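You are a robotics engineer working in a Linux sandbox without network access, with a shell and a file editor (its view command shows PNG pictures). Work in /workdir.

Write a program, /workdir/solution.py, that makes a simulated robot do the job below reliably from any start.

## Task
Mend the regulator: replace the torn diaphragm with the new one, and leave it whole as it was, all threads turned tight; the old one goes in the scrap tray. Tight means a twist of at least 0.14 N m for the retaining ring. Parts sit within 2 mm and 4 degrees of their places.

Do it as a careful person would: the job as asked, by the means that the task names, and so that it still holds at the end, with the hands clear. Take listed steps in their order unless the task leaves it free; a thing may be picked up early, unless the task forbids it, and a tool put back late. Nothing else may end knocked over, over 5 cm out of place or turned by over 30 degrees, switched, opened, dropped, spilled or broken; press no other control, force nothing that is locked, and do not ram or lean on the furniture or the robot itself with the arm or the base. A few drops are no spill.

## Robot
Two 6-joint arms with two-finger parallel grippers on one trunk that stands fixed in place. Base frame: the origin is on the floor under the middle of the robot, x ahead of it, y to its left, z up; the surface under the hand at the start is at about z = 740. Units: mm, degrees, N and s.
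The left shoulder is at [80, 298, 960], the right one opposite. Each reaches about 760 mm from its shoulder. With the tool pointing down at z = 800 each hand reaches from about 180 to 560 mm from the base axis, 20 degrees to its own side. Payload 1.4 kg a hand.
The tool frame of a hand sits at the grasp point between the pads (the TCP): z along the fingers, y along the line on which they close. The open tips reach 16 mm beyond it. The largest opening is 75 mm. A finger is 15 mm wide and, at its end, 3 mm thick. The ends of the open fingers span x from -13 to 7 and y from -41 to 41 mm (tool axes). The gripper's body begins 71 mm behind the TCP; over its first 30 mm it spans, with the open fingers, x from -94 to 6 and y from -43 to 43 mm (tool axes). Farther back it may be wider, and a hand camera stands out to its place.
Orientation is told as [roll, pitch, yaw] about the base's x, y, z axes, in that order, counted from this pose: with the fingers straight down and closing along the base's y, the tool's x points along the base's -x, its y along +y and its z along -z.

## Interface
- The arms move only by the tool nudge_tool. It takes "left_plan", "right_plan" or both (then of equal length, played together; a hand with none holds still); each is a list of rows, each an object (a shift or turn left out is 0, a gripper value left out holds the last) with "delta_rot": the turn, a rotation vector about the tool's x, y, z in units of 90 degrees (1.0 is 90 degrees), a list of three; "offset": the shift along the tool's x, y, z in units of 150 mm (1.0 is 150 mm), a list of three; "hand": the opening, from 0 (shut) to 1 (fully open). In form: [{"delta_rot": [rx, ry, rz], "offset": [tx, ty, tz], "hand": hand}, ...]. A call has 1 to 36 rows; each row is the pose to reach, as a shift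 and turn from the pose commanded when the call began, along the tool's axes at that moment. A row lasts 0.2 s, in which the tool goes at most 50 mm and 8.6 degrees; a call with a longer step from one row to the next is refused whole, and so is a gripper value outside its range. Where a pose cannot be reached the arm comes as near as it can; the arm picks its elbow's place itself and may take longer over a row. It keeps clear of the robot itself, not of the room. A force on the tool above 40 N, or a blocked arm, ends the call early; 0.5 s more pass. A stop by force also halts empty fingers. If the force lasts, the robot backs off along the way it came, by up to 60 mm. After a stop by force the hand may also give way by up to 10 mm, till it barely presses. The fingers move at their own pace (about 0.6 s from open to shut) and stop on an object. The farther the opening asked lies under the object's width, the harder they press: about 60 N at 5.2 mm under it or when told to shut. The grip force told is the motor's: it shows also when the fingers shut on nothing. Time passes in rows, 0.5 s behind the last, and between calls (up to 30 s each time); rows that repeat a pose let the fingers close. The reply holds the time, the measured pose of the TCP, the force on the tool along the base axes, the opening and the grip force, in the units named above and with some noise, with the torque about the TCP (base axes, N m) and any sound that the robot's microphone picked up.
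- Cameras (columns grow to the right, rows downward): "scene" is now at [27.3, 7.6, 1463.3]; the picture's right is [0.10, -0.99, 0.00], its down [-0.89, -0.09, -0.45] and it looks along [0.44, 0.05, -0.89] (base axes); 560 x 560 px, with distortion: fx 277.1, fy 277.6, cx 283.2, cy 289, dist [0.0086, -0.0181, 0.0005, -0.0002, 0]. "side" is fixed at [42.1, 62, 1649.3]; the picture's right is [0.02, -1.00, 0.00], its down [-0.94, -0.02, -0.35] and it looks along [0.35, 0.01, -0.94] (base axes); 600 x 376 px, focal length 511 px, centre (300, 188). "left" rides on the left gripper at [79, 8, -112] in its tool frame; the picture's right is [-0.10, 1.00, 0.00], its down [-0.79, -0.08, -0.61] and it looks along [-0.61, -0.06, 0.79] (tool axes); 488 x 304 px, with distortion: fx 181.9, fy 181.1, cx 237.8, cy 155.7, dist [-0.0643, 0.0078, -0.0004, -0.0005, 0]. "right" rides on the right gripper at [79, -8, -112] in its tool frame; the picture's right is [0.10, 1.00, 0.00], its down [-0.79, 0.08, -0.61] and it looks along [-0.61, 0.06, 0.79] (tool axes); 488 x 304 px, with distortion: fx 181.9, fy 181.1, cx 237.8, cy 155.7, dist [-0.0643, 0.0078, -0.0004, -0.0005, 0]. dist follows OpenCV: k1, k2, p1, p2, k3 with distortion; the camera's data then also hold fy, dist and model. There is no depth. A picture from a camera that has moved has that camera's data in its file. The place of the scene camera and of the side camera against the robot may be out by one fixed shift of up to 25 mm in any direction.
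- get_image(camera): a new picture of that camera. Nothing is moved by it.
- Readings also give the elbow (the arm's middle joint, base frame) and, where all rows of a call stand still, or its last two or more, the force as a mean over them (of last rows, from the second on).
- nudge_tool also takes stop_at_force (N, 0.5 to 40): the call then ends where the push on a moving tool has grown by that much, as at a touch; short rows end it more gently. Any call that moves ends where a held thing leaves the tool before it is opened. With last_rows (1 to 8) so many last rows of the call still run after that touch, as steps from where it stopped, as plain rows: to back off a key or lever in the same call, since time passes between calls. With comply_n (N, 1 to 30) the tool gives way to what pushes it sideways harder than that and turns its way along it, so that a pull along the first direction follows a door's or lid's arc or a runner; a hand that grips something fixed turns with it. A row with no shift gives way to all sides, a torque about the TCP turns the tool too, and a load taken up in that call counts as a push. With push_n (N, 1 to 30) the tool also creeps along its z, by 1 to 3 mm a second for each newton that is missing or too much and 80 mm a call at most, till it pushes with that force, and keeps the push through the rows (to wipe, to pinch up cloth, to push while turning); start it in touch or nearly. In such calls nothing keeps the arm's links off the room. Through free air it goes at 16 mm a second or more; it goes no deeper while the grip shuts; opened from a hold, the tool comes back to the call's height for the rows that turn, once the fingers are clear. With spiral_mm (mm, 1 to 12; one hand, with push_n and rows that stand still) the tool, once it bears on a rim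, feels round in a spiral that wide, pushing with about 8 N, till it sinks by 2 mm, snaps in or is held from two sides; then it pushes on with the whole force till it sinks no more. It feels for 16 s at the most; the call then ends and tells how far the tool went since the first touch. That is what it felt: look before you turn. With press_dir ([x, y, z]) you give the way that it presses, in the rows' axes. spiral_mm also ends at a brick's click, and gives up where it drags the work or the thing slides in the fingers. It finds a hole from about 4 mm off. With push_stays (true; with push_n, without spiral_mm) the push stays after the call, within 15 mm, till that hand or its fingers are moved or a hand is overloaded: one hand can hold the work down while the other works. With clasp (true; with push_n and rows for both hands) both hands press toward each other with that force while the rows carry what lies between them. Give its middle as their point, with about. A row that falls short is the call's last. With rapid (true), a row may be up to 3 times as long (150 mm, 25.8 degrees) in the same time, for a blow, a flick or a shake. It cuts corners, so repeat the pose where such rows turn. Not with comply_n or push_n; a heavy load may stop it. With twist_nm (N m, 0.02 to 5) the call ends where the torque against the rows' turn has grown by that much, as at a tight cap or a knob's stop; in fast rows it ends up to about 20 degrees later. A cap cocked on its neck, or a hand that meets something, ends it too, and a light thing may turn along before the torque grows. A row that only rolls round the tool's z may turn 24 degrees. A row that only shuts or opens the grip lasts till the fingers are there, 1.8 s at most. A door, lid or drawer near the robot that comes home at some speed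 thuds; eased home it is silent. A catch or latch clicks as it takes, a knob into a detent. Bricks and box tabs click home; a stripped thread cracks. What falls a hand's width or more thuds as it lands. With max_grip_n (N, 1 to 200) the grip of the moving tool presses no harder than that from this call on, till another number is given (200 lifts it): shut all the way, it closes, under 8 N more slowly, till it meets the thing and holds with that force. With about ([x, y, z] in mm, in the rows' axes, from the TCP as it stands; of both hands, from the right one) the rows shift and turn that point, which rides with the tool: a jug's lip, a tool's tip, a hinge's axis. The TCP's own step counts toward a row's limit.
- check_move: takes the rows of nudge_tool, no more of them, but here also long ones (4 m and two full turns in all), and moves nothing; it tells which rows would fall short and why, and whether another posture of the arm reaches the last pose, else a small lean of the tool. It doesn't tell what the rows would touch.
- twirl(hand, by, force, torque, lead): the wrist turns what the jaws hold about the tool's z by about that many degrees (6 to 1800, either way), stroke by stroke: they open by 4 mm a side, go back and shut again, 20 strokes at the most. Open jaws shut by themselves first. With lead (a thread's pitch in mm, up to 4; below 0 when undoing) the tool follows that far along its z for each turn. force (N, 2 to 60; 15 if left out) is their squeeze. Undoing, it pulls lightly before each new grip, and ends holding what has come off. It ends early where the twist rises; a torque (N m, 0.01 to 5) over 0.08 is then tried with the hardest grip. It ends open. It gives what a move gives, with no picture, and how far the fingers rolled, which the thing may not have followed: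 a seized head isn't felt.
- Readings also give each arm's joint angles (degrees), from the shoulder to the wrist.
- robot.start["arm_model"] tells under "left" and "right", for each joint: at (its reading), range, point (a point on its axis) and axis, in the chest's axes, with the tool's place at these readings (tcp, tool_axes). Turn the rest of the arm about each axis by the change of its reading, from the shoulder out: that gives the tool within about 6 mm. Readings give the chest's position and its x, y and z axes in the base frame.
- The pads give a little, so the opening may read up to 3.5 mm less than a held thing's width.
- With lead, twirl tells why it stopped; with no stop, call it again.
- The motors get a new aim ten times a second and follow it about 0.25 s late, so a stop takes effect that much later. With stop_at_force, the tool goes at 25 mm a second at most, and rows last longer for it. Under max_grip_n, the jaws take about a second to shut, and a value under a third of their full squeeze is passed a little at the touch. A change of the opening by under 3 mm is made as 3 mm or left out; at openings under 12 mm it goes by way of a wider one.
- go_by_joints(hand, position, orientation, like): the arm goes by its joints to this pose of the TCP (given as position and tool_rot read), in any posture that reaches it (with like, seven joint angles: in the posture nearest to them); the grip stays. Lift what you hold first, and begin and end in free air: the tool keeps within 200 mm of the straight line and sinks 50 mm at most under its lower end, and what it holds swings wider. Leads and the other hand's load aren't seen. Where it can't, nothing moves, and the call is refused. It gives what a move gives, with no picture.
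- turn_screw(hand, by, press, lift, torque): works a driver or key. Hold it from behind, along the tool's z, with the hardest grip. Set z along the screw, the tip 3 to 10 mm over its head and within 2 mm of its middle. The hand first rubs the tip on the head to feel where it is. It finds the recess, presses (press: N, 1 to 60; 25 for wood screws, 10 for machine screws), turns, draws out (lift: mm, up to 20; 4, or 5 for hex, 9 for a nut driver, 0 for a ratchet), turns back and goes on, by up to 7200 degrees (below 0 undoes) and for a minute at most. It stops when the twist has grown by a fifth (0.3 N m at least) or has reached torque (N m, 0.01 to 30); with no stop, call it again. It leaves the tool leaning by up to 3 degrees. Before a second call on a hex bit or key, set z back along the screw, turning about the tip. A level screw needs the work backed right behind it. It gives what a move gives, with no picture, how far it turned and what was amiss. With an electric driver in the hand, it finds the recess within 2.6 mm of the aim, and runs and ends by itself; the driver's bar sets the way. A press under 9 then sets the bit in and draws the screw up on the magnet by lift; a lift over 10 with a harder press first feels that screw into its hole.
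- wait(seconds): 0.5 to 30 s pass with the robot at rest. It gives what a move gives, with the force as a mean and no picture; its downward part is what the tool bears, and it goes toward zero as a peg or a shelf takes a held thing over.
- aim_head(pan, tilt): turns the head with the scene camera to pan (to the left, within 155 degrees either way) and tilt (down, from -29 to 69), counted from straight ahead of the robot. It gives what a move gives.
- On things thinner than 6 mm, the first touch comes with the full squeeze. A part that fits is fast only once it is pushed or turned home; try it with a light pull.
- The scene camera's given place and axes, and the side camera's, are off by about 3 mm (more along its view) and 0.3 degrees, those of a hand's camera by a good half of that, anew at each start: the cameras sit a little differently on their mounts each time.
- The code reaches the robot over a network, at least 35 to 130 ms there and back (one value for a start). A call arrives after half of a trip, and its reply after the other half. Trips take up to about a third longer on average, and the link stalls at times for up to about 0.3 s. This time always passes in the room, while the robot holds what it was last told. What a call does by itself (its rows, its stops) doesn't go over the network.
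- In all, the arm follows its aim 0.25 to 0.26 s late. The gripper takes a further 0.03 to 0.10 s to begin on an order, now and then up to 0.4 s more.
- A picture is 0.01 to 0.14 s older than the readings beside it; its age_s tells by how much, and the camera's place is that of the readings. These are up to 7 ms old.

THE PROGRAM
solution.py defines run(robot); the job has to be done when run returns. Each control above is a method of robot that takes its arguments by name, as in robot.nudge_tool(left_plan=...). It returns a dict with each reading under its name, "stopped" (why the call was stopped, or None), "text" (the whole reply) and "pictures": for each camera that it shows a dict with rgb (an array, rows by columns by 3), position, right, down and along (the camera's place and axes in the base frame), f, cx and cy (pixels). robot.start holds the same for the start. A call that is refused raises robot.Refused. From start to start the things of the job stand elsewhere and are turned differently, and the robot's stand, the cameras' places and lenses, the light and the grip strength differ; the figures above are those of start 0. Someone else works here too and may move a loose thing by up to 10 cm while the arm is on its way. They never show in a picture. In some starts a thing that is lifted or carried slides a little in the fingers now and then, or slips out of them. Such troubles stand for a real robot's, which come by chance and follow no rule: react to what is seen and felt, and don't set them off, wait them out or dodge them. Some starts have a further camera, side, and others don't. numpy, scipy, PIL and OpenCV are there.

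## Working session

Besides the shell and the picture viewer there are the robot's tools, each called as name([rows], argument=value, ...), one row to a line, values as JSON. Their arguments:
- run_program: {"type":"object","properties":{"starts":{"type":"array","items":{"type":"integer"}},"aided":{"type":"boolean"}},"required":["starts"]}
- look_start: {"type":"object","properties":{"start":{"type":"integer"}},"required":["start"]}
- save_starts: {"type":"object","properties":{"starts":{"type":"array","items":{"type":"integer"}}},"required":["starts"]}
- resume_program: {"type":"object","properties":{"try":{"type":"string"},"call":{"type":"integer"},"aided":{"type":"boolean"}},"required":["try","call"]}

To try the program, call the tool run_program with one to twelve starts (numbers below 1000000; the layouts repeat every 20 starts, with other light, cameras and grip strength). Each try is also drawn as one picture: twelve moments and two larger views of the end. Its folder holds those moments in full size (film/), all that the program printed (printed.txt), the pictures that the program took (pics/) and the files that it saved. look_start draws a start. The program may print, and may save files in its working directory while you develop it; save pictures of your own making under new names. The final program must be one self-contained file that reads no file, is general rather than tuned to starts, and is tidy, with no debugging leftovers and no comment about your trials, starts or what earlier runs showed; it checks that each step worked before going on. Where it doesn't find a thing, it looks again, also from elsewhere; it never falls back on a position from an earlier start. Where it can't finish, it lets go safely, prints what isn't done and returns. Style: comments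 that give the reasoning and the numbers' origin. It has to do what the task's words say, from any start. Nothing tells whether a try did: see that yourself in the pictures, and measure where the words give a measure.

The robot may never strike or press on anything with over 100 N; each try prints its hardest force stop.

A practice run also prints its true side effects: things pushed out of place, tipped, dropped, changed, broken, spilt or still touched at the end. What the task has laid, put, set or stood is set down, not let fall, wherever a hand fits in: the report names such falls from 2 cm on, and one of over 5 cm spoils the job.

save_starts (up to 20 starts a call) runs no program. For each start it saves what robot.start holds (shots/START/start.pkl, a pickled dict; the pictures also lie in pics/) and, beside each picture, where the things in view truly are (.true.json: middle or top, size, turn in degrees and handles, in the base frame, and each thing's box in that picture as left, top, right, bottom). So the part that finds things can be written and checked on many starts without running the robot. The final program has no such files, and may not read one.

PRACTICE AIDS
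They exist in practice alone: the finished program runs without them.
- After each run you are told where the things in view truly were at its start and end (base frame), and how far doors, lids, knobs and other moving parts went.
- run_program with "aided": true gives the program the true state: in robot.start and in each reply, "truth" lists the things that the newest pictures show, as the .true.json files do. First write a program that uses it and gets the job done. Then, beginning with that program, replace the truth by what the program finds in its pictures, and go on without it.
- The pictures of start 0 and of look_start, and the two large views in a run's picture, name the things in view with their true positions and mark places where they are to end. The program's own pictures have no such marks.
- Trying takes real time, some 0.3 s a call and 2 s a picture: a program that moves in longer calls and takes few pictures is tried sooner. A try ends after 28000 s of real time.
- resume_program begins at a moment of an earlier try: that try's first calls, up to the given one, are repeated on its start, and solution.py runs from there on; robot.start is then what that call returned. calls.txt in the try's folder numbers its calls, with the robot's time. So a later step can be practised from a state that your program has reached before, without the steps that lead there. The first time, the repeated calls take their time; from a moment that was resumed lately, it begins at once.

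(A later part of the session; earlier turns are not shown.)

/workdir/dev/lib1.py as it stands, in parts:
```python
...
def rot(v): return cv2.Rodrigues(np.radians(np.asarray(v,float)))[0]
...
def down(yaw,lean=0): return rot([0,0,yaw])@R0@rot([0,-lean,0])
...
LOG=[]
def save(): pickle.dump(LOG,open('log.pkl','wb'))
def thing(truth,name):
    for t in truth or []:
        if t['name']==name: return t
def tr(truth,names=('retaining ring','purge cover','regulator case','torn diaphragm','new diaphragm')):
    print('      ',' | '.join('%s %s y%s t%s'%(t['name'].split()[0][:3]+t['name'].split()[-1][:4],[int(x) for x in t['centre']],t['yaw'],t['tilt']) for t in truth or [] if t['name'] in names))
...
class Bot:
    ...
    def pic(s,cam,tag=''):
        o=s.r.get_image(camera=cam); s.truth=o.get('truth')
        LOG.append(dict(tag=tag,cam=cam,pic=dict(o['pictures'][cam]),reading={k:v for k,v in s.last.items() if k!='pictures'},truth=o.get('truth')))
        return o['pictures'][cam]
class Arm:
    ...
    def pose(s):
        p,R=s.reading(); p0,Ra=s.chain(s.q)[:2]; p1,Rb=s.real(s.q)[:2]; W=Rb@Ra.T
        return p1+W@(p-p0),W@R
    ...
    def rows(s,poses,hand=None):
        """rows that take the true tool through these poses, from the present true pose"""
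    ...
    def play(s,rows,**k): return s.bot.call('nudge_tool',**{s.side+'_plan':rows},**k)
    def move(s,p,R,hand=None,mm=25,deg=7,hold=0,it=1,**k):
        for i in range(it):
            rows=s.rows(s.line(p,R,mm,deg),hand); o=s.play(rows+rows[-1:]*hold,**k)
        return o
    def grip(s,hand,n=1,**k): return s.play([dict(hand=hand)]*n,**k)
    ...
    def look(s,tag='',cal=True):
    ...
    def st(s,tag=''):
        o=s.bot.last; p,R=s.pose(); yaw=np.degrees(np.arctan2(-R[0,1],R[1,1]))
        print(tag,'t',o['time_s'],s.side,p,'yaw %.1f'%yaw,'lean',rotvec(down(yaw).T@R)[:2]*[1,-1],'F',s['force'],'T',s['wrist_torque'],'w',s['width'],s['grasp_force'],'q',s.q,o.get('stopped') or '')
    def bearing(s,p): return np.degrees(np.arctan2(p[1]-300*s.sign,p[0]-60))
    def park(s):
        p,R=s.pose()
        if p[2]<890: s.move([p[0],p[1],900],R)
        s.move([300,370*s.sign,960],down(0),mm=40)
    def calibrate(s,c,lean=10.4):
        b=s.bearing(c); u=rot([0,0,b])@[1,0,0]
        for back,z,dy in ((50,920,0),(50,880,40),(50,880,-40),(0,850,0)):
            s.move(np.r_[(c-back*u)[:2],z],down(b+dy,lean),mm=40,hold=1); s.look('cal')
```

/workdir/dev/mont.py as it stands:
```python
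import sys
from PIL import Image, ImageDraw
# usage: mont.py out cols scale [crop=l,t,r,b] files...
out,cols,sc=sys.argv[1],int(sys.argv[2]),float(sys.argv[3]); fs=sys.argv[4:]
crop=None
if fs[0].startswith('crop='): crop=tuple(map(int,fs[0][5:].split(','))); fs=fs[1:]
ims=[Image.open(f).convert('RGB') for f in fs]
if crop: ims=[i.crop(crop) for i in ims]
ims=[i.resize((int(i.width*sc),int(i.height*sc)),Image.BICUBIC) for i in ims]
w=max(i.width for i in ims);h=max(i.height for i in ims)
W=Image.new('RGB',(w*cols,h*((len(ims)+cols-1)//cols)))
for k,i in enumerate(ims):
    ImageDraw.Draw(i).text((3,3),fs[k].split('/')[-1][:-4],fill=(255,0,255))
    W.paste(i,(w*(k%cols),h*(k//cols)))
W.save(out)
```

```bash
cd /workdir; cut -c1-250 runs/009_start0/printed.txt | grep -v '^$'
```

```text
look left cal n 176 med 0.08 change [-3.74 -5.99  3.93] [-0.35 -3.6  -0.15] sd [1.4  1.43 0.72 0.12 0.24 0.09]
look left cal n 121 med 0.08 change [ 1.46  1.61 -0.26] [-0.1   0.22 -0.27] sd [1.12 1.58 0.44 0.14 0.17 0.16]
look left cal n 129 med 0.06 change [0.28 0.77 0.9 ] [ 0.11 -0.1  -0.14] sd [1.26 1.34 0.38 0.1  0.24 0.08]
look left cal n 150 med 0.06 change [ 0.1   0.98 -0.91] [ 0.14  0.06 -0.09] sd [0.81 0.91 0.4  0.07 0.17 0.06]
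look left hover n 111 med 0.07 change [ 1.86  0.39 -0.45] [-0.04 -0.17  0.27] sd [1.1  1.15 0.22 0.08 0.22 0.08]
grip t 18.2 left [379.81  71.02 794.38] yaw -75.5 lean [0.06 9.96] F [ 1.1 -1.5  2.3] T [0.02 0.08 0.01] w 57.4 59.9 q [ 35.6  39.4  95.   40.9  81.7 -39.1] 
       retring [379, 70, 785] y-90.0 t0 | regcase [362, 67, 769] y-90.0 t0
turn 30 1 t 22.5 left [385.46  61.91 790.44] yaw 1.2 lean [ 1.08 12.14] F [-4.   2.8 26.2] T [ 0.46 -0.02 -0.2 ] w 57.4 59.5 q [33.9 39.7 95.4 37.3 94.3 35.4] 
       retring [384, 60, 785] y-13.0 t0 | regcase [379, 43, 769] y-24.0 t0
eased t 23.4 left [385.89  63.4  791.29] yaw 2.3 lean [ 2.7  13.35] F [-1.3  0.9 25.9] T [ 0.66  0.22 -0.02] w 57.4 60.4 q [33.5 38.1 98.3 34.2 93.9 36.1] 
       retring [384, 61, 785] y-11.0 t2 | regcase [380, 44, 770] y-23.0 t2
open t 24.3 left [384.62  64.63 790.33] yaw 2.8 lean [ 2.99 12.35] F [-0.9  0.5  0.5] T [-0.01  0.02 -0.05] w 68.3 0.0 q [33.  38.4 98.1 34.8 93.  36.3] stopped in row 1 (left hand): the force on the tool passed its limit at 40 N (the readings are fr
       retring [384, 60, 785] y-11.0 t0 | regcase [380, 43, 769] y-23.0 t0
grip t 29.2 left [383.92  59.49 797.3 ] yaw -76.1 lean [-0.13 10.28] F [-0.4  0.6  0.1] T [-0.01  0.    0.  ] w 57.7 60.4 q [ 36.5  40.7  91.9  42.3  81.7 -38.7] 
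       retring [384, 60, 785] y-12.0 t0 | regcase [380, 43, 769] y-23.0 t0
 ; stops so far: 1, the hardest at 40 N
turn 20 1 t 33.5 left [384.93  59.82 796.  ] yaw 2.7 lean [ 0.09 10.83] F [-2.8  3.6 20.9] T [-0.02 -0.04 -0.04] w 57.7 60.2 q [34.1 40.7 92.3 41.3 94.5 37. ] 
       retring [384, 59, 785] y67.0 t0 | regcase [380, 43, 769] y-22.0 t0
eased t 34.4 left [384.52  59.07 795.92] yaw 2.6 lean [ 0.1  10.83] F [-1.3  3.4 19.1] T [-0.04 -0.08 -0.03] w 57.7 60.3 q [34.3 40.7 92.3 41.3 94.6 37. ] 
       retring [384, 59, 785] y67.0 t0 | regcase [380, 43, 769] y-22.0 t0
open t 35.4 left [384.88  58.53 786.45] yaw 3.2 lean [ 0.03 10.82] F [-1.4  1.2  1.1] T [ 0.02 -0.04  0.03] w 70.8 0.0 q [34.3 41.9 92.6 40.  94.7 37.8] stopped in row 1 (left hand): the force on the tool passed its limit at 40 N (the readings are fr
       retring [383, 59, 785] y63.0 t0 | regcase [378, 43, 769] y-26.0 t0
grip t 40.3 left [382.17  58.27 798.96] yaw -75.9 lean [ 0.08 10.3 ] F [0.8 0.3 0. ] T [ 0.01  0.01 -0.01] w 57.4 60.5 q [ 36.7  40.5  91.9  42.5  81.6 -38.3] 
       retring [382, 60, 785] y45.0 t0 | regcase [372, 46, 769] y-45.0 t0
 ; stops so far: 2, the hardest at 40 N
turn 12 1 t 44.6 left [383.53  59.09 797.77] yaw 3.0 lean [ 0.23 11.03] F [-2.   4.2 10.8] T [-0.11 -0.06 -0.09] w 57.4 60.2 q [34.3 40.1 92.8 41.2 94.6 37.5] 
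       retring [382, 59, 786] y124.0 t0 | regcase [372, 45, 769] y-45.0 t0
eased t 45.5 left [383.29  58.77 797.99] yaw 3.0 lean [ 0.33 11.03] F [-1.5  2.6 10.7] T [-0.1  -0.04 -0.04] w 57.4 60.0 q [34.4 40.1 92.9 41.2 94.6 37.6] 
       retring [382, 59, 786] y124.0 t0 | regcase [372, 45, 769] y-45.0 t0
open t 46.5 left [382.11  57.16 780.88] yaw 3.5 lean [ 0.37 11.02] F [-1.   0.5  0. ] T [ 0.01  0.03 -0.05] w 75.0 0.0 q [34.6 41.9 94.  38.3 94.6 38.4] 
       retring [382, 59, 786] y124.0 t0 | regcase [372, 45, 769] y-45.0 t0
grip t 51.6 left [380.13  62.73 797.21] yaw -76.0 lean [0.27 9.58] F [ 1.9 -1.3  0.3] T [ 0.   -0.03  0.01] w 57.7 59.8 q [ 36.5  40.5  92.4  42.9  81.7 -38.8] 
       retring [378, 64, 786] y77.0 t0 | regcase [361, 62, 769] y-92.0 t0
 ; stops so far: 2, the hardest at 40 N
turn 6 1 t 55.8 left [381.2   64.16 797.13] yaw 3.1 lean [ 0.2  10.04] F [0.3 1.6 6.4] T [-0.14 -0.02 -0.04] w 57.7 60.1 q [33.7 39.9 93.4 41.6 94.  37.2] 
       retring [378, 63, 786] y156.0 t1 | regcase [361, 61, 769] y-90.0 t1
eased t 56.7 left [380.61  63.45 796.82] yaw 3.2 lean [ 0.21 10.04] F [-0.5  1.7  6.6] T [-0.13 -0.06 -0.03] w 57.7 60.3 q [33.8 39.9 93.4 41.6 94.  37.4] 
       retring [378, 63, 786] y156.0 t1 | regcase [361, 61, 769] y-90.0 t1
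open t 57.9 left [379.22  63.94 791.85] yaw 3.9 lean [-0.06  9.53] F [1.3 0.8 3.4] T [ 0.18  0.03 -0.04] w 75.0 0.4 q [33.8 40.7 93.4 41.5 94.  38. ] 
       retring [377, 64, 786] y156.0 t0 | regcase [360, 61, 769] y-90.0 t0
grip t 61.0 left [375.09  64.06 793.19] yaw 4.7 lean [-0.07 10.22] F [-0.1 -0.1 -0.3] T [ 0.   -0.02 -0.01] w 57.7 60.1 q [34.3 39.5 95.2 40.5 94.6 39.2] 
       retring [376, 64, 786] y156.0 t0 | regcase [360, 61, 769] y-90.0 t0
 ; stops so far: 2, the hardest at 40 N
turn 6 -1 t 65.3 left [379.    61.59 792.22] yaw -74.1 lean [-0.48 11.3 ] F [-0.5  0.4  6.9] T [-0.02  0.12  0.06] w 57.7 59.8 q [ 36.5  39.4  95.6  38.7  81.6 -36.8] 
       retring [379, 60, 786] y77.0 t0 | regcase [373, 76, 769] y-165.0 t0
eased t 66.1 left [378.22  61.87 792.26] yaw -74.1 lean [-0.87 11.8 ] F [1.3 0.1 5.2] T [0.09 0.16 0.02] w 57.7 60.0 q [ 36.6  38.7  96.7  37.6  81.6 -36.8] 
       retring [379, 60, 786] y77.0 t1 | regcase [373, 76, 769] y-165.0 t1
open t 67.2 left [380.29  61.63 791.83] yaw -75.1 lean [-1.57 11.95] F [2.  0.7 5.1] T [-0.03  0.16  0.02] w 74.5 0.0 q [ 36.7  38.7  96.9  37.   81.9 -37.7] 
       retring [378, 60, 786] y76.0 t1 | regcase [372, 76, 769] y-166.0 t1
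grip t 72.1 left [372.69  62.33 791.64] yaw 4.6 lean [-0.76  9.22] F [0.3 0.9 0.4] T [ 0.06 -0.06  0.  ] w 56.8 59.0 q [34.6 40.3 94.  42.  94.5 39.4] 
       retring [362, 62, 786] y130.0 t0 | regcase [345, 67, 769] y-116.0 t0
 ; stops so far: 2, the hardest at 40 N
turn 12 -1 t 76.4 left [371.17  69.42 790.92] yaw -73.6 lean [-1.23  7.68] F [-2.8  2.8 13.6] T [-0.08 -0.1   0.  ] w 56.8 59.5 q [ 37.4  39.5  95.9  40.6  84.5 -35.7] 
       retring [368, 81, 786] y52.0 t2 | regcase [367, 99, 770] y174.0 t2
eased t 77.3 left [371.14  68.78 790.86] yaw -73.7 lean [-0.93  6.88] F [-2.5  5.3 12.7] T [-0.07 -0.08  0.04] w 56.8 59.4 q [ 37.6  40.3  94.5  42.   84.8 -35.6] 
       retring [369, 81, 786] y52.0 t2 | regcase [368, 99, 770] y174.0 t2
open t 78.3 left [367.85  65.62 790.03] yaw -74.4 lean [-1.03  6.39] F [-3.   2.   9.8] T [ 0.19 -0.33  0.05] w 74.8 0.0 q [ 38.4  40.5  94.4  42.3  85.2 -35.6] 
       retring [370, 80, 787] y51.0 t4 | regcase [369, 98, 771] y174.0 t4
grip t 83.9 left [354.25  87.61 786.02] yaw 4.5 lean [-2.27  6.65] F [ 0.4 -0.2  0.3] T [-0.01 -0.03 -0.03] w 56.3 60.1 q [ 32.9  37.9 100.   41.3  93.9  37.8] 
       retring [344, 86, 786] y94.0 t0 | regcase [335, 100, 769] y-154.0 t0
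 ; stops so far: 2, the hardest at 40 N
turn 20 -1 t 88.2 left [360.97  77.11 782.91] yaw -74.4 lean [-3.6   9.08] F [-2.2  0.9 20.6] T [-0.15  0.41  0.07] w 55.4 53.6 q [ 38.   36.3 103.8  33.5  85.6 -36.2] 
       retring [358, 89, 786] y15.0 t0 | regcase [366, 104, 769] y144.0 t0
eased t 89.0 left [361.7   78.91 783.93] yaw -74.9 lean [-4.68 10.94] F [ 0.9 -1.2 18.9] T [0.13 0.51 0.01] w 55.2 54.3 q [ 37.6  34.5 106.8  30.2  85.2 -37. ] 
       retring [357, 88, 786] y15.0 t1 | regcase [366, 103, 769] y143.0 t1
open t 90.1 left [353.03  87.27 770.83] yaw -75.2 lean [-3.53  9.6 ] F [ 0.4 -1.  10.4] T [-0.06  0.33  0.01] w 75.0 0.2 q [ 37.4  35.4 108.8  29.   85.  -37.5] 
       retring [358, 88, 786] y15.0 t0 | regcase [366, 103, 769] y143.0 t0
```

```bash
cd /workdir; cat > dev/e9.py <<'EOF'
def run(robot):
    b=Bot(robot); LOG.append(dict(arm_model=robot.start['arm_model'],cam=None))
    c=np.array(thing(b.truth,'retaining ring')['centre']); b.board=np.array(thing(b.truth,'regulator job board')['centre'])
    T,H=(b.left,b.right) if c[1]>0 else (b.right,b.left)
    H.park(); T.calibrate(c); be=T.bearing(c); lean=10.4
    def see(tag,pic=True):
        T.st(tag)
        if pic: b.pic(T.side,tag); tr(b.truth,('retaining ring','regulator case'))
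    for k,push in enumerate((25,10,10,10,10,10)):
        c=np.array(thing(b.truth,'retaining ring')['centre']); R=down(be-90,lean)
        T.move([c[0],c[1],825],R,mm=10,deg=8,it=2); T.look('hover')
        T.move([c[0],c[1],c[2]+14],R,it=2,mm=10,deg=8)
        T.grip(0); see('grip')
        if k==1:
            for d in (5,5,10,10,-10,-10,-5,-5):
                p,R=T.pose(); T.play(T.rows([(p-d*UP,R)]*3)); see('down %d'%d,False)
        p,R=T.pose()
        poses=[(p,R)]*8+[(p,rot([0,0,8*i])@R) for i in range(1,23)]
        o=T.play(T.rows(poses),push_n=push,press_dir=list(R.T@-UP)); see('turn %d'%(push))
        p,R=T.pose()
        for j in range(2):
            o=T.play([{}]*6,push_n=1,press_dir=list(R.T@-UP)); see('eased',False)
        T.grip(1); see('open')
        p,R=T.pose(); T.move([p[0],p[1],825],R)
    save()
EOF
cat dev/lib1.py dev/e9.py > solution.py
```

```text
(no output)
```

run_program(starts=[0], aided=true)

```text
start 0: the program ran to its end; ended at 150 s after 101 calls; force stops 0; side effects: none; picture: runs/010_start0/film.png
truly, at the start (base frame, mm): new diaphragm middle [325.0, 205.0, 771.0], turned 90.0 degrees; purge cover middle [380.0, 70.0, 792.0], turned -90.0 degrees; retaining ring middle [380.0, 70.0, 785.0], turned -90.0 degrees; scrap top [410.0, -125.0, 755.0], turned -90.0 degrees; scrap tray middle [410.0, -125.0, 765.0], turned -90.0 degrees; regulator case middle [363.0, 68.0, 769.0], turned -90.0 degrees; regulator job board middle [355.0, 70.0, 752.0], turned -90.0 degrees; regulator leaflet middle [645.0, 73.0, 873.0], turned -94.0 degrees
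truly, at the end (base frame, mm): new diaphragm middle [325.0, 205.0, 771.0], turned 90.0 degrees; purge cover middle [381.0, 68.0, 792.0], turned -85.0 degrees; retaining ring middle [381.0, 68.0, 789.0], turned -115.0 degrees; scrap top [410.0, -125.0, 755.0], turned -90.0 degrees; regulator case middle [364.0, 64.0, 769.0], turned -85.0 degrees; regulator job board middle [355.0, 70.0, 752.0], turned -90.0 degrees; scrap tray middle [410.0, -125.0, 765.0], turned -90.0 degrees; regulator leaflet middle [645.0, 73.0, 873.0], turned -94.0 degrees; blue hose middle [502.0, -355.0, 744.0]; red hose middle [502.0, -473.0, 744.0]; blue hose plug middle [608.0, -387.0, 747.0], turned -90.0 degrees; blue hose plug middle [608.0, -323.0, 747.0], turned -90.0 degrees; red hose plug middle [608.0, -441.0, 747.0], turned -90.0 degrees; red hose plug middle [608.0, -505.0, 747.0], turned -90.0 degrees
7.8 99.4 82.6] 
open t 105.5 left [383.4   70.54 800.4 ] yaw 49.8 lean [ 0.3  11.15] F [-0.1  1.3  1.1] T [ 0.07 -0.02  0.01] w 75.0 0.1 q [32.6 38.4 94.9 47.9 99.3 83.2] 
       retring [381, 69, 788] y-107.0 t0 | regcase [364, 65, 769] y-86.0 t0
look left hover n 131 med 0.13 change [-0.26 -0.14 -0.3 ] [ 0.    0.03 -0.06] sd [0.61 1.06 0.47 0.04 0.15 0.04]
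grip t 115.8 left [380.39  68.52 800.87] yaw -126.0 lean [ 0.15 10.42] F [ 0.6 -0.5  0.7] T [ 0.01  0.04 -0.01] w 58.0 59.3 q [ 36.5  38.5  94.6  49.6  77.9 -89.2] 
       retring [381, 69, 788] y-107.0 t0 | regcase [364, 65, 769] y-86.0 t0
turn 10 t 122.5 left [382.78  69.81 800.43] yaw 49.2 lean [ 0.77 11.14] F [-0.7  2.2 13.5] T [ 0.09  0.08 -0.07] w 58.0 59.9 q [32.7 37.9 95.7 47.  99.2 82.6] 
       retring [381, 69, 788] y69.0 t0 | regcase [364, 65, 769] y-86.0 t0
eased t 124.3 left [382.68  69.71 800.72] yaw 49.7 lean [ 0.78 11.02] F [0.  1.4 4.4] T [0.03 0.07 0.  ] w 58.0 59.6 q [32.7 37.9 95.6 47.2 99.2 83. ] 
eased t 126.2 left [382.67  69.71 800.92] yaw 49.8 lean [ 0.79 11.01] F [0.7 1.5 2.5] T [0.02 0.04 0.  ] w 58.0 59.9 q [32.7 37.9 95.6 47.2 99.2 83.2] 
open t 127.2 left [380.55  71.12 793.26] yaw 49.8 lean [-0.4  10.82] F [0.1 0.7 0.6] T [ 0.03 -0.02 -0.02] w 75.0 0.0 q [32.7 39.1 95.4 47.3 99.1 83.1] 
       retring [381, 69, 788] y70.0 t0 | regcase [364, 65, 769] y-86.0 t0
look left hover n 127 med 0.09 change [-0.01  0.05  0.17] [0.   0.   0.05] sd [0.59 1.04 0.46 0.04 0.14 0.04]
grip t 137.6 left [380.74  68.66 801.93] yaw -125.9 lean [-0.04 10.23] F [-0.4  1.1  1. ] T [-0.04  0.02 -0.02] w 57.4 60.1 q [ 36.6  38.3  94.8  49.4  78.1 -89.1] 
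       retring [381, 69, 789] y70.0 t0 | regcase [364, 65, 769] y-86.0 t0
turn 10 t 144.3 left [382.23  68.52 801.31] yaw 48.7 lean [ 0.46 10.76] F [-0.4  0.8 10.6] T [ 0.14  0.08 -0.04] w 57.4 59.8 q [32.8 38.3 95.  47.6 98.9 82.2] 
       retring [381, 68, 788] y-115.0 t0 | regcase [364, 64, 769] y-85.0 t0
eased t 146.1 left [382.35  69.06 801.46] yaw 49.0 lean [ 0.46 10.65] F [-1.7  1.1  3.4] T [ 0.1   0.01 -0.02] w 57.4 59.7 q [32.6 38.3 94.9 47.8 98.8 82.4] 
eased t 147.9 left [382.48  69.16 801.58] yaw 49.0 lean [ 0.46 10.65] F [-0.1  0.7  3.2] T [ 0.06 -0.01 -0.05] w 57.4 59.7 q [32.6 38.2 94.9 47.8 98.8 82.4] 
open t 148.9 left [381.87  69.36 798.11] yaw 49.5 lean [ 0.18 10.43] F [ 0.3 -0.3  0.9] T [ 0.04 -0.02 -0.05] w 74.5 0.0 q [32.6 38.7 95.1 47.5 98.7 82.8] 
       retring [381, 68, 789] y-115.0 t0 | regcase [364, 64, 769] y-85.0 t0
```

```bash
cd /workdir; cut -c1-220 runs/010_start0/printed.txt | grep -v '^$' | grep -v '^look' | head -52
```

```text
grip t 19.2 left [378.99  68.71 798.83] yaw -125.8 lean [-0.23 10.54] F [-0.7  0.8  0. ] T [0.02 0.03 0.  ] w 57.1 60.2 q [ 36.5  38.3  95.6  48.6  77.7 -89.1] 
       retring [380, 70, 785] y-90.0 t0 | regcase [363, 68, 769] y-90.0 t0
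turn 25 t 25.9 left [381.54  70.3  796.37] yaw 48.2 lean [ 0.09 12.05] F [-3.1  4.4 25.4] T [ 0.37  0.1  -0.1 ] w 57.1 59.5 q [ 33.1  38.7  95.5  47.  100.2  82. ] 
       retring [380, 70, 785] y84.0 t0 | regcase [363, 67, 769] y-89.0 t0
eased t 27.7 left [382.33  70.72 797.7 ] yaw 48.9 lean [ 0.21 12.03] F [0.  1.4 8.6] T [ 0.23  0.04 -0.08] w 57.1 59.0 q [ 33.   38.6  95.4  47.3 100.1  82.6] 
eased t 29.5 left [382.46  70.94 797.89] yaw 49.2 lean [ 0.12 12.02] F [0.  0.  4.4] T [ 0.15  0.04 -0.06] w 57.1 59.6 q [ 32.9  38.5  95.4  47.4 100.1  82.9] 
open t 30.5 left [382.45  70.94 797.16] yaw 49.6 lean [ 0.14 11.9 ] F [-1.1  1.5  1.5] T [ 0.02 -0.01 -0.02] w 75.0 0.1 q [ 32.9  38.7  95.3  47.4 100.1  83.3] 
       retring [380, 70, 786] y85.0 t0 | regcase [364, 67, 769] y-89.0 t0
grip t 40.9 left [380.46  70.   799.93] yaw -125.7 lean [-0.28 10.41] F [1.2 1.  0.5] T [-0.01  0.1  -0.02] w 57.1 60.3 q [ 36.4  38.2  95.6  48.6  77.9 -89. ] 
       retring [380, 70, 786] y85.0 t0 | regcase [363, 67, 769] y-88.0 t0
down 5 t 42.1 left [380.67  70.1  799.74] yaw -125.7 lean [-0.28 10.31] F [0.2 0.3 5.2] T [-0.04  0.1  -0.01] w 57.1 60.4 q [ 36.4  38.2  95.6  48.6  77.9 -89. ] 
down 5 t 43.3 left [380.48  69.8  799.53] yaw -125.6 lean [-0.28 10.31] F [-0.1 -0.1  6.9] T [ 0.02  0.11 -0.03] w 57.1 60.0 q [ 36.4  38.2  95.6  48.5  77.9 -89. ] 
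down 10 t 44.5 left [380.49  70.   799.04] yaw -125.5 lean [-0.38 10.31] F [ 0.6  0.5 11.9] T [-0.01  0.25 -0.06] w 57.1 60.2 q [ 36.4  38.2  95.7  48.4  77.9 -88.9] 
down 10 t 45.7 left [380.51  69.89 798.64] yaw -125.3 lean [-0.39 10.32] F [-1.4  0.5 16.6] T [ 0.06  0.27 -0.01] w 57.1 59.9 q [ 36.4  38.2  95.7  48.2  78.  -88.7] 
down -10 t 46.9 left [380.49  69.89 799.04] yaw -125.3 lean [-0.39 10.32] F [-0.8  0.5 10.3] T [ 0.01  0.24 -0.02] w 57.1 60.1 q [ 36.4  38.2  95.7  48.3  78.  -88.7] 
down -10 t 48.1 left [380.49  69.78 799.47] yaw -125.3 lean [-0.39 10.33] F [-0.3 -0.3  6.5] T [0.13 0.13 0.02] w 57.1 60.4 q [ 36.5  38.1  95.7  48.3  78.  -88.7] 
down -5 t 49.2 left [380.58  69.7  799.75] yaw -125.3 lean [-0.39 10.32] F [ 0.6 -1.   3.8] T [0.07 0.11 0.01] w 57.1 60.1 q [ 36.4  38.1  95.7  48.4  78.  -88.7] 
down -5 t 50.4 left [380.77  70.   799.96] yaw -125.3 lean [-0.39 10.32] F [-0.5  0.2  1.1] T [0.01 0.04 0.  ] w 57.1 60.6 q [ 36.4  38.1  95.7  48.4  78.  -88.7] 
turn 10 t 57.0 left [382.65  71.22 799.63] yaw 49.6 lean [ 0.23 10.67] F [-0.4  1.3 11.4] T [ 0.   -0.07 -0.08] w 57.1 59.7 q [32.4 38.4 95.1 47.7 98.9 82.7] 
       retring [381, 70, 786] y-99.0 t0 | regcase [364, 66, 769] y-87.0 t0
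eased t 58.9 left [382.92  71.74 800.33] yaw 49.9 lean [ 0.24 10.76] F [-1.4  0.2  2.7] T [-0.04 -0.08  0.01] w 57.1 59.8 q [32.3 38.4 95.1 47.9 98.9 82.9] 
eased t 60.7 left [382.41  70.8  800.24] yaw 49.9 lean [ 0.15 10.75] F [0.  1.  3.9] T [-0.02 -0.09 -0.02] w 57.1 59.8 q [32.5 38.4 95.1 47.9 98.9 83. ] 
open t 61.7 left [380.2   72.43 793.99] yaw 49.9 lean [-0.74 10.46] F [-0.6  0.   0.9] T [0.01 0.05 0.  ] w 75.0 0.0 q [32.4 39.3 95.  47.9 98.8 83. ] 
       retring [381, 70, 786] y-98.0 t0 | regcase [364, 66, 769] y-87.0 t0
grip t 72.4 left [380.93  69.91 799.1 ] yaw -126.0 lean [-0.36 10.39] F [ 0.6 -0.4  1. ] T [-0.03 -0.03  0.01] w 57.7 59.9 q [ 36.4  38.3  95.6  48.5  77.9 -89.4] 
       retring [380, 70, 786] y-98.0 t0 | regcase [364, 66, 769] y-87.0 t0
turn 10 t 79.1 left [383.08  71.15 799.14] yaw 49.2 lean [ 0.31 10.69] F [ 0.8  0.3 11.1] T [ 0.23  0.06 -0.01] w 57.7 60.1 q [32.4 38.4 95.3 47.4 98.8 82.2] 
       retring [381, 69, 787] y77.0 t0 | regcase [364, 66, 769] y-87.0 t0
eased t 81.1 left [382.37  70.54 799.51] yaw 49.3 lean [ 0.22 10.68] F [-0.3  0.5  4.4] T [ 0.14  0.05 -0.02] w 57.7 59.8 q [32.5 38.4 95.2 47.6 98.9 82.5] 
eased t 82.8 left [383.37  71.67 799.82] yaw 49.6 lean [ 0.32 10.67] F [ 2.1 -1.2  2.4] T [0.12 0.04 0.  ] w 57.7 60.0 q [32.3 38.4 95.2 47.6 98.9 82.6] 
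open t 83.8 left [379.91  71.72 792.89] yaw 49.7 lean [-0.75 10.56] F [ 0.3 -1.2  0.7] T [ 0.    0.01 -0.02] w 74.5 0.0 q [32.6 39.4 95.2 47.6 98.8 83. ] 
       retring [381, 69, 787] y78.0 t0 | regcase [364, 66, 769] y-87.0 t0
grip t 94.2 left [380.52  68.24 800.52] yaw -125.8 lean [-0.18 10.42] F [0.1 0.1 0.5] T [-0.06 -0.01  0.04] w 58.0 60.3 q [ 36.6  38.4  95.   49.   77.9 -89.1] 
       retring [381, 69, 787] y77.0 t0 | regcase [364, 66, 769] y-87.0 t0
turn 10 t 100.9 left [383.29  70.71 800.44] yaw 49.0 lean [ 0.27 11.38] F [-0.5  1.2 10.5] T [ 0.08  0.11 -0.05] w 58.0 60.3 q [32.7 38.3 95.1 47.6 99.5 82.4] 
       retring [381, 69, 788] y-107.0 t0 | regcase [364, 65, 769] y-86.0 t0
eased t 102.8 left [383.28  70.62 800.72] yaw 49.2 lean [ 0.18 11.27] F [-3.   2.   3.8] T [ 0.06  0.03 -0.05] w 58.0 59.5 q [32.7 38.4 94.9 47.8 99.4 82.6] 
eased t 104.5 left [383.47  70.71 800.83] yaw 49.2 lean [ 0.18 11.27] F [-1.   0.9  3.1] T [ 0.05  0.01 -0.06] w 58.0 60.1 q [32.7 38.4 94.9 47.8 99.4 82.6] 
open t 105.5 left [383.4   70.54 800.4 ] yaw 49.8 lean [ 0.3  11.15] F [-0.1  1.3  1.1] T [ 0.07 -0.02  0.01] w 75.0 0.1 q [32.6 38.4 94.9 47.9 99.3 83.2] 
       retring [381, 69, 788] y-107.0 t0 | regcase [364, 65, 769] y-86.0 t0
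grip t 115.8 left [380.39  68.52 800.87] yaw -126.0 lean [ 0.15 10.42] F [ 0.6 -0.5  0.7] T [ 0.01  0.04 -0.01] w 58.0 59.3 q [ 36.5  38.5  94.6  49.6  77.9 -89.2] 
       retring [381, 69, 788] y-107.0 t0 | regcase [364, 65, 769] y-86.0 t0
turn 10 t 122.5 left [382.78  69.81 800.43] yaw 49.2 lean [ 0.77 11.14] F [-0.7  2.2 13.5] T [ 0.09  0.08 -0.07] w 58.0 59.9 q [32.7 37.9 95.7 47.  99.2 82.6] 
       retring [381, 69, 788] y69.0 t0 | regcase [364, 65, 769] y-86.0 t0
eased t 124.3 left [382.68  69.71 800.72] yaw 49.7 lean [ 0.78 11.02] F [0.  1.4 4.4] T [0.03 0.07 0.  ] w 58.0 59.6 q [32.7 37.9 95.6 47.2 99.2 83. ] 
eased t 126.2 left [382.67  69.71 800.92] yaw 49.8 lean [ 0.79 11.01] F [0.7 1.5 2.5] T [0.02 0.04 0.  ] w 58.0 59.9 q [32.7 37.9 95.6 47.2 99.2 83.2] 
open t 127.2 left [380.55  71.12 793.26] yaw 49.8 lean [-0.4  10.82] F [0.1 0.7 0.6] T [ 0.03 -0.02 -0.02] w 75.0 0.0 q [32.7 39.1 95.4 47.3 99.1 83.1] 
       retring [381, 69, 788] y70.0 t0 | regcase [364, 65, 769] y-86.0 t0
grip t 137.6 left [380.74  68.66 801.93] yaw -125.9 lean [-0.04 10.23] F [-0.4  1.1  1. ] T [-0.04  0.02 -0.02] w 57.4 60.1 q [ 36.6  38.3  94.8  49.4  78.1 -89.1] 
       retring [381, 69, 789] y70.0 t0 | regcase [364, 65, 769] y-86.0 t0
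turn 10 t 144.3 left [382.23  68.52 801.31] yaw 48.7 lean [ 0.46 10.76] F [-0.4  0.8 10.6] T [ 0.14  0.08 -0.04] w 57.4 59.8 q [32.8 38.3 95.  47.6 98.9 82.2] 
       retring [381, 68, 788] y-115.0 t0 | regcase [364, 64, 769] y-85.0 t0
```

```bash
cd /workdir; tail -4 runs/010_start0/calls.txt | cut -c1-200; cat > dev/e10.py <<'EOF'
def run(robot):
    print('arm_model' in robot.start, list(robot.start))
    if 'arm_model' not in robot.start: robot.start['arm_model']=pickle.load(open('/workdir/runs/010_start0/log.pkl','rb'))[0]['arm_model']
    b=Bot(robot); LOG.append(dict(arm_model=robot.start['arm_model'],cam=None))
    b.pic('scene')
    c=np.array(thing(b.truth,'retaining ring')['centre']); b.board=np.array(thing(b.truth,'regulator job board')['centre'])
    T,H=(b.left,b.right) if c[1]>0 else (b.right,b.left)
    T.calibrate(c); be=T.bearing(c); lean=10.4
    def see(tag,pic=True):
        T.st(tag)
        if pic: T.look(tag); tr(b.truth)
    R=down(be,lean)
    def at(p,z,**k): T.move([p[0],p[1],z],R,**k)
    at(c,825,it=2); see('hover'); at(c,802,it=2,mm=8); T.grip(0); see('grip')
    at(c,812,mm=4); see('lifted'); at(c,835,mm=8); see('up')
    s1=c+[40,110,0]; at(s1,835); at(s1,780,it=2); see('low'); at(s1,770,mm=4,it=2); see('down'); at(s1,768,mm=4); T.st(); T.grip(1); see('open'); at(s1,830); see('ring on mat')
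    c=np.array(thing(b.truth,'purge cover')['centre'])
    at(c,835,it=2,hand=.6); see('over cover'); at(c,808,it=2,mm=8); see('at cover'); T.grip(0,max_grip_n=15); see('grip'); at(c,840,mm=8); see('up')
    s2=c+[-45,-95,0]; at(s2,840); at(s2,790,it=2); see('low'); at(s2,777,mm=4,it=2); see('down'); at(s2,775,mm=4); T.st(); T.grip(.6); see('open'); at(s2,830); see('cover on mat')
    for ln,z,dy in ((10,835,0),(10,812,0),(-15,815,0),(-30,815,0),(35,815,0),(10,812,60),(10,812,-60)):
        T.move([c[0],c[1],z],down(be+dy,ln),hand=1,it=2); see('inside')
    save()
EOF
cat dev/lib1.py dev/e10.py > solution.py
```

```text
98 147.9 s nudge_tool
99 148.9 s nudge_tool
100 149.0 s get_image
101 150.0 s nudge_tool
```

resume_program(try="runs/010_start0", call=101, aided=true)

```text
start 0: the program ran to its end; ended at 216 s after 75 calls; force stops 0; side effects: none; picture: runs/011_start0/film.png
truly, at the start (base frame, mm): new diaphragm middle [325.0, 205.0, 771.0], turned 90.0 degrees; purge cover middle [380.0, 70.0, 792.0], turned -90.0 degrees; retaining ring middle [380.0, 70.0, 785.0], turned -90.0 degrees; scrap top [410.0, -125.0, 755.0], turned -90.0 degrees; scrap tray middle [410.0, -125.0, 765.0], turned -90.0 degrees; regulator case middle [363.0, 68.0, 769.0], turned -90.0 degrees; regulator job board middle [355.0, 70.0, 752.0], turned -90.0 degrees; regulator leaflet middle [645.0, 73.0, 873.0], turned -94.0 degrees
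truly, at the end (base frame, mm): new diaphragm middle [325.0, 205.0, 771.0], turned 90.0 degrees; purge cover middle [335.0, -29.0, 761.0], turned -86.0 degrees; retaining ring middle [419.0, 176.0, 758.0], turned -116.0 degrees; torn diaphragm middle [381.0, 68.0, 785.0], turned -86.0 degrees; scrap top [410.0, -125.0, 755.0], turned -90.0 degrees; regulator case middle [364.0, 64.0, 769.0], turned -86.0 degrees; regulator job board middle [355.0, 70.0, 752.0], turned -90.0 degrees; scrap tray middle [410.0, -125.0, 765.0], turned -90.0 degrees; regulator leaflet middle [645.0, 73.0, 873.0], turned -94.0 degrees; blue hose middle [502.0, -355.0, 744.0]; red hose middle [502.0, -473.0, 744.0]; blue hose plug middle [608.0, -387.0, 747.0], turned -90.0 degrees; blue hose plug middle [608.0, -323.0, 747.0], turned -90.0 degrees; red hose plug middle [608.0, -441.0, 747.0], turned -90.0 degrees; red hose plug middle [608.0, -505.0, 747.0], turned -90.0 degrees
-86.0 t0 | retring [419, 176, 758] y-116.0 t0 | tordiap [381, 68, 785] y-86.0 t0 | regcase [364, 64, 769] y-86.0 t0
inside t 202.3 left [381.39  66.45 813.88] yaw -35.7 lean [  0.12 -15.06] F [-1.2  0.9 -0.5] T [ 0.04 -0.03  0.02] w 75.0 0.1 q [34.8 65.  47.5 84.2 88.2 -0.2] 
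look left inside n 126 med 0.05 change [ 3.7  -1.98 -0.65] [-0.9  -1.06  0.31] sd [0.67 0.7  0.19 0.06 0.14 0.05]
       newdiap [325, 205, 771] y90.0 t0 | purcove [335, -29, 761] y-86.0 t0 | retring [419, 176, 758] y-116.0 t0 | tordiap [381, 68, 785] y-86.0 t0 | regcase [364, 64, 769] y-86.0 t0
NO IK [382.36  66.82 814.41]
NO IK [381.  68. 815.]
NO IK [382.17  66.91 814.36]
NO IK [381.  68. 815.]
inside t 203.9 left [382.77  66.06 811.59] yaw -35.4 lean [  0.23 -15.78] F [ 0.5 -0.5  0.2] T [0.   0.03 0.  ] w 75.0 0.0 q [34.8 67.6 43.7 87.6 88.2 -0.2] 
look left inside n 119 med 0.07 change [-0.14  0.09  0.08] [0.03 0.04 0.03] sd [0.61 0.66 0.18 0.06 0.12 0.05]
       newdiap [325, 205, 771] y90.0 t0 | purcove [335, -29, 761] y-86.0 t0 | retring [419, 176, 758] y-116.0 t0 | tordiap [381, 68, 785] y-86.0 t0 | regcase [364, 64, 769] y-86.0 t0
inside t 207.0 left [381.26  68.87 814.76] yaw -35.8 lean [-0.03 34.98] F [ 1.3 -0.2 -0.6] T [-0.02  0.01  0.01] w 75.0 0.1 q [ 34.6  21.7 124.8   1.1  87.8  -0.7] 
look left inside n 101 med 0.07 change [-0.57 -0.04  0.36] [ 0.22 -0.1  -0.19] sd [0.78 0.77 0.47 0.06 0.11 0.12]
       newdiap [325, 205, 771] y90.0 t0 | purcove [335, -29, 761] y-86.0 t0 | retring [419, 176, 758] y-116.0 t0 | tordiap [381, 68, 785] y-86.0 t0 | regcase [364, 64, 769] y-86.0 t0
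inside t 210.4 left [381.08  67.57 812.84] yaw 24.2 lean [-0.06  9.97] F [ 0.   0.5 -0.4] T [-0.03 -0.02  0.01] w 75.0 0.1 q [33.  37.8 93.1 46.5 96.7 57.8] 
look left inside n 87 med 0.06 change [-0.36  0.15 -0.54] [0.01 0.07 0.18] sd [1.02 1.12 0.62 0.1  0.12 0.16]
       newdiap [325, 205, 771] y90.0 t0 | purcove [335, -29, 761] y-86.0 t0 | retring [419, 176, 758] y-116.0 t0 | tordiap [381, 68, 785] y-86.0 t0 | regcase [364, 64, 769] y-86.0 t0
inside t 215.5 left [379.64  67.64 809.5 ] yaw -96.0 lean [0.16 9.91] F [ 0.9 -0.4  0.5] T [0.   0.03 0.  ] w 75.0 0.1 q [ 36.6  37.9  93.6  46.2  79.7 -58.9] 
look left inside n 101 med 0.07 change [ 0.57 -0.01 -0.35] [-0.03 -0.02 -0.04] sd [0.76 1.07 0.29 0.07 0.16 0.1 ]
       newdiap [325, 205, 771] y90.0 t0 | purcove [335, -29, 761] y-86.0 t0 | retring [419, 176, 758] y-116.0 t0 | tordiap [381, 68, 785] y-86.0 t0 | regcase [364, 64, 769] y-86.0 t0
```

```bash
cd /workdir; cut -c1-200 runs/011_start0/printed.txt | grep -v '^$' | grep -v '^look' | head -44; F=$(ls runs/011_start0/pics/*_left.png); echo $F | wc -w; python dev/mont.py tmp/a.png 4 2.0 crop=120,0,360,200 $(echo $F | tr ' ' '\n' | tail -23 | head -16);  python dev/mont.py tmp/b.png 3 4.0 crop=170,40,310,170 $(echo $F | tr ' ' '\n' | tail -7 | head -6)
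```

```text
True ['stopped', 'text', 'time_s', 'left_position', 'left_tool_rot', 'left_force', 'left_wrist_torque', 'left_width', 'left_grasp_force', 'left_joint angles', 'left_elbow', 'right_position', 'right_to
hover t 162.6 left [380.73  70.29 821.99] yaw -35.7 lean [-0.02 10.15] F [-0.2 -0.5  0.2] T [ 0.01 -0.02 -0.03] w 74.5 0.1 q [34.2 36.8 92.7 43.3 88.1 -0.8] 
       newdiap [325, 205, 771] y90.0 t0 | purcove [381, 68, 792] y-85.0 t0 | retring [381, 68, 789] y-115.0 t0 | regcase [364, 64, 769] y-85.0 t0
grip t 166.2 left [380.91  67.41 801.5 ] yaw -35.6 lean [-0.13 10.46] F [0.1 0.4 0.6] T [ 0.    0.   -0.01] w 57.1 59.7 q [34.6 38.6 94.6 39.1 88.3 -0.3] 
       newdiap [325, 205, 771] y90.0 t0 | purcove [381, 68, 792] y-85.0 t0 | retring [381, 68, 789] y-115.0 t0 | regcase [364, 64, 769] y-85.0 t0
lifted t 167.4 left [381.79  69.07 805.1 ] yaw -35.8 lean [-0.09 10.42] F [ 1.1  0.4 -1.5] T [-0.03 -0.03  0.  ] w 57.1 59.7 q [34.5 38.3 94.4 39.8 88.2 -0.7] 
       newdiap [325, 205, 771] y90.0 t0 | purcove [381, 68, 793] y-85.0 t1 | retring [380, 69, 791] y-115.0 t0 | regcase [364, 64, 769] y-85.0 t1
up t 168.9 left [378.04  70.82 834.03] yaw -35.8 lean [-0.09  9.5 ] F [-0.9  0.4 -0.9] T [ 0.03 -0.05 -0.03] w 57.1 60.0 q [34.7 35.5 91.7 46.1 88.2 -0.6] 
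       newdiap [325, 205, 771] y90.0 t0 | purcove [381, 68, 792] y-85.0 t0 | retring [378, 70, 821] y-115.0 t1 | regcase [364, 64, 769] y-85.0 t0
low t 172.6 left [419.99 178.28 778.88] yaw -36.0 lean [ 0.25 10.18] F [-2.6  0.1  0.3] T [ 0.   -0.02  0.03] w 57.1 59.9 q [ 18.4  38.5 100.9  33.7  84.9 -16.9] 
       newdiap [325, 205, 771] y90.0 t0 | purcove [381, 68, 792] y-85.0 t0 | retring [417, 175, 767] y-116.0 t1 | regcase [364, 64, 769] y-85.0 t0
down t 174.7 left [421.45 177.75 770.7 ] yaw -35.7 lean [-0.04 10.46] F [-1.3  0.2  1.1] T [ 0.05  0.02 -0.02] w 57.1 59.6 q [ 18.3  39.6 101.4  31.7  85.3 -16.6] 
       newdiap [325, 205, 771] y90.0 t0 | purcove [381, 68, 792] y-85.0 t0 | retring [419, 176, 758] y-116.0 t0 | regcase [364, 64, 769] y-85.0 t0
 t 175.6 left [421.42 177.66 770.5 ] yaw -35.7 lean [-0.   10.54] F [0.2 0.8 2.8] T [ 0.1  -0.03  0.02] w 57.1 59.4 q [ 18.3  39.6 101.4  31.7  85.3 -16.6] 
open t 176.5 left [421.73 177.64 770.34] yaw -35.7 lean [-0.19 10.55] F [0.1 0.8 0.2] T [-0.02  0.02 -0.06] w 75.0 0.0 q [ 18.4  39.6 101.4  31.5  85.5 -16.6] 
       newdiap [325, 205, 771] y90.0 t0 | purcove [381, 68, 792] y-85.0 t0 | retring [419, 176, 758] y-116.0 t0 | regcase [364, 64, 769] y-85.0 t0
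ring on mat t 177.8 left [417.66 179.72 822.78] yaw -35.8 lean [0.01 9.84] F [ 0.8  0.2 -1. ] T [-0.02 -0.03 -0.01] w 75.0 0.0 q [ 18.3  33.3  98.2  41.7  85.5 -16.8] 
       newdiap [325, 205, 771] y90.0 t0 | purcove [381, 68, 792] y-85.0 t0 | retring [419, 176, 758] y-116.0 t0 | regcase [364, 64, 769] y-85.0 t0
over cover t 180.3 left [381.64  67.71 835.94] yaw -36.0 lean [-0.24 10.63] F [ 1.8 -0.2  0.3] T [-0.07 -0.01 -0.05] w 45.1 0.0 q [34.7 35.1 91.9 45.  88.5 -0.8] 
       newdiap [325, 205, 771] y90.0 t0 | purcove [381, 68, 792] y-85.0 t0 | retring [419, 176, 758] y-116.0 t0 | regcase [364, 64, 769] y-85.0 t0
at cover t 182.6 left [380.07  68.78 806.52] yaw -35.7 lean [-0.08  9.86] F [-0.5  0.6  0.2] T [0.   0.   0.02] w 45.1 0.1 q [34.7 38.2 94.1 40.5 88.3 -0.5] 
       newdiap [325, 205, 771] y90.0 t0 | purcove [381, 68, 792] y-85.0 t0 | retring [419, 176, 758] y-116.0 t0 | regcase [364, 64, 769] y-85.0 t0
grip t 184.7 left [381.43  68.66 806.73] yaw -35.6 lean [-0.37 10.16] F [ 0.7 -0.1  0.9] T [-0.01  0.03  0.02] w 27.2 15.0 q [34.8 38.1 94.1 40.2 88.4 -0.4] 
       newdiap [325, 205, 771] y90.0 t0 | purcove [381, 68, 792] y-85.0 t0 | retring [419, 176, 758] y-116.0 t0 | regcase [364, 64, 769] y-86.0 t0
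up t 186.3 left [379.55  68.64 834.5 ] yaw -35.9 lean [0.1 9.8] F [ 2.4 -2.  -0.3] T [ 0.   -0.03  0.01] w 27.2 15.0 q [34.8 35.7 91.4 45.8 88.  -0.6] 
       newdiap [325, 205, 771] y90.0 t0 | purcove [379, 67, 819] y-86.0 t0 | retring [419, 176, 758] y-116.0 t0 | tordiap [381, 68, 785] y-86.0 t0 | regcase [364, 64, 769] y-86.0 t0
low t 190.4 left [336.57 -28.14 790.67] yaw -35.8 lean [-0.14 10.59] F [ 2.7 -2.2 -0.7] T [ 0.04  0.06 -0.03] w 27.2 15.0 q [48.4 45.8 84.5 41.9 90.7 12.9] 
       newdiap [325, 205, 771] y90.0 t0 | purcove [336, -30, 775] y-85.0 t1 | retring [419, 176, 758] y-116.0 t0 | tordiap [381, 68, 785] y-86.0 t0 | regcase [364, 64, 769] y-86.0 t0
down t 192.7 left [335.86 -27.49 777.22] yaw -35.7 lean [-0.03 10.53] F [0.1 0.2 0. ] T [ 0.01  0.01 -0.03] w 27.2 14.6 q [48.4 46.8 85.7 39.6 90.6 13. ] 
       newdiap [325, 205, 771] y90.0 t0 | purcove [335, -29, 763] y-85.0 t1 | retring [419, 176, 758] y-116.0 t0 | tordiap [381, 68, 785] y-86.0 t0 | regcase [364, 64, 769] y-86.0 t0
 t 193.6 left [336.36 -26.75 775.55] yaw -36.1 lean [ 0.09 10.47] F [0.1 0.1 3. ] T [0.05 0.03 0.05] w 27.2 14.6 q [48.3 46.9 86.  39.2 90.3 12.5] 
open t 194.6 left [335.46 -28.36 775.62] yaw -36.1 lean [ 0.58 10.58] F [ 0.4 -1.7  1.8] T [ 0.04 -0.03 -0.05] w 45.1 0.1 q [48.3 46.9 86.  39.  89.8 12.6] 
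       newdiap [325, 205, 771] y90.0 t0 | purcove [335, -29, 762] y-86.0 t1 | retring [419, 176, 758] y-116.0 t0 | tordiap [381, 68, 785] y-86.0 t0 | regcase [364, 64, 769] y-86.0 t0
cover on mat t 195.9 left [334.53 -25.02 822.25] yaw -36.1 lean [-0.25  9.72] F [ 0.1  0.7 -0.8] T [-0.02  0.    0.01] w 45.1 0.0 q [48.3 42.9 81.8 48.3 90.5 12.6] 
       newdiap [325, 205, 771] y90.0 t0 | purcove [335, -29, 761] y-86.0 t0 | retring [419, 176, 758] y-116.0 t0 | tordiap [381, 68, 785] y-86.0 t0 | regcase [364, 64, 769] y-86.0 t0
inside t 198.3 left [381.31  68.78 836.08] yaw -35.9 lean [-0.11 10.21] F [ 2.7 -1.7 -0.6] T [0.04 0.01 0.03] w 75.0 0.0 q [34.7 35.3 91.5 45.6 88.2 -0.7] 
       newdiap [325, 205, 771] y90.0 t0 | purcove [335, -29, 761] y-86.0 t0 | retring [419, 176, 758] y-116.0 t0 | tordiap [381, 68, 785] y-86.0 t0 | regcase [364, 64, 769] y-86.0 t0
inside t 200.0 left [380.27  68.88 809.62] yaw -35.6 lean [-0.1  9.7] F [-1.  -0.2  0.6] T [0.05 0.03 0.  ] w 75.0 0.1 q [34.7 38.1 93.4 41.4 88.2 -0.3] 
       newdiap [325, 205, 771] y90.0 t0 | purcove [335, -29, 761] y-86.0 t0 | retring [419, 176, 758] y-116.0 t0 | tordiap [381, 68, 785] y-86.0 t0 | regcase [364, 64, 769] y-86.0 t0
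inside t 202.3 left [381.39  66.45 813.88] yaw -35.7 lean [  0.12 -15.06] F [-1.2  0.9 -0.5] T [ 0.04 -0.03  0.02] w 75.0 0.1 q [34.8 65.  47.5 84.2 88.2 -0.2] 
       newdiap [325, 205, 771] y90.0 t0 | purcove [335, -29, 761] y-86.0 t0 | retring [419, 176, 758] y-116.0 t0 | tordiap [381, 68, 785] y-86.0 t0 | regcase [364, 64, 769] y-86.0 t0
NO IK [382.36  66.82 814.41]
NO IK [381.  68. 815.]
NO IK [382.17  66.91 814.36]
27
```

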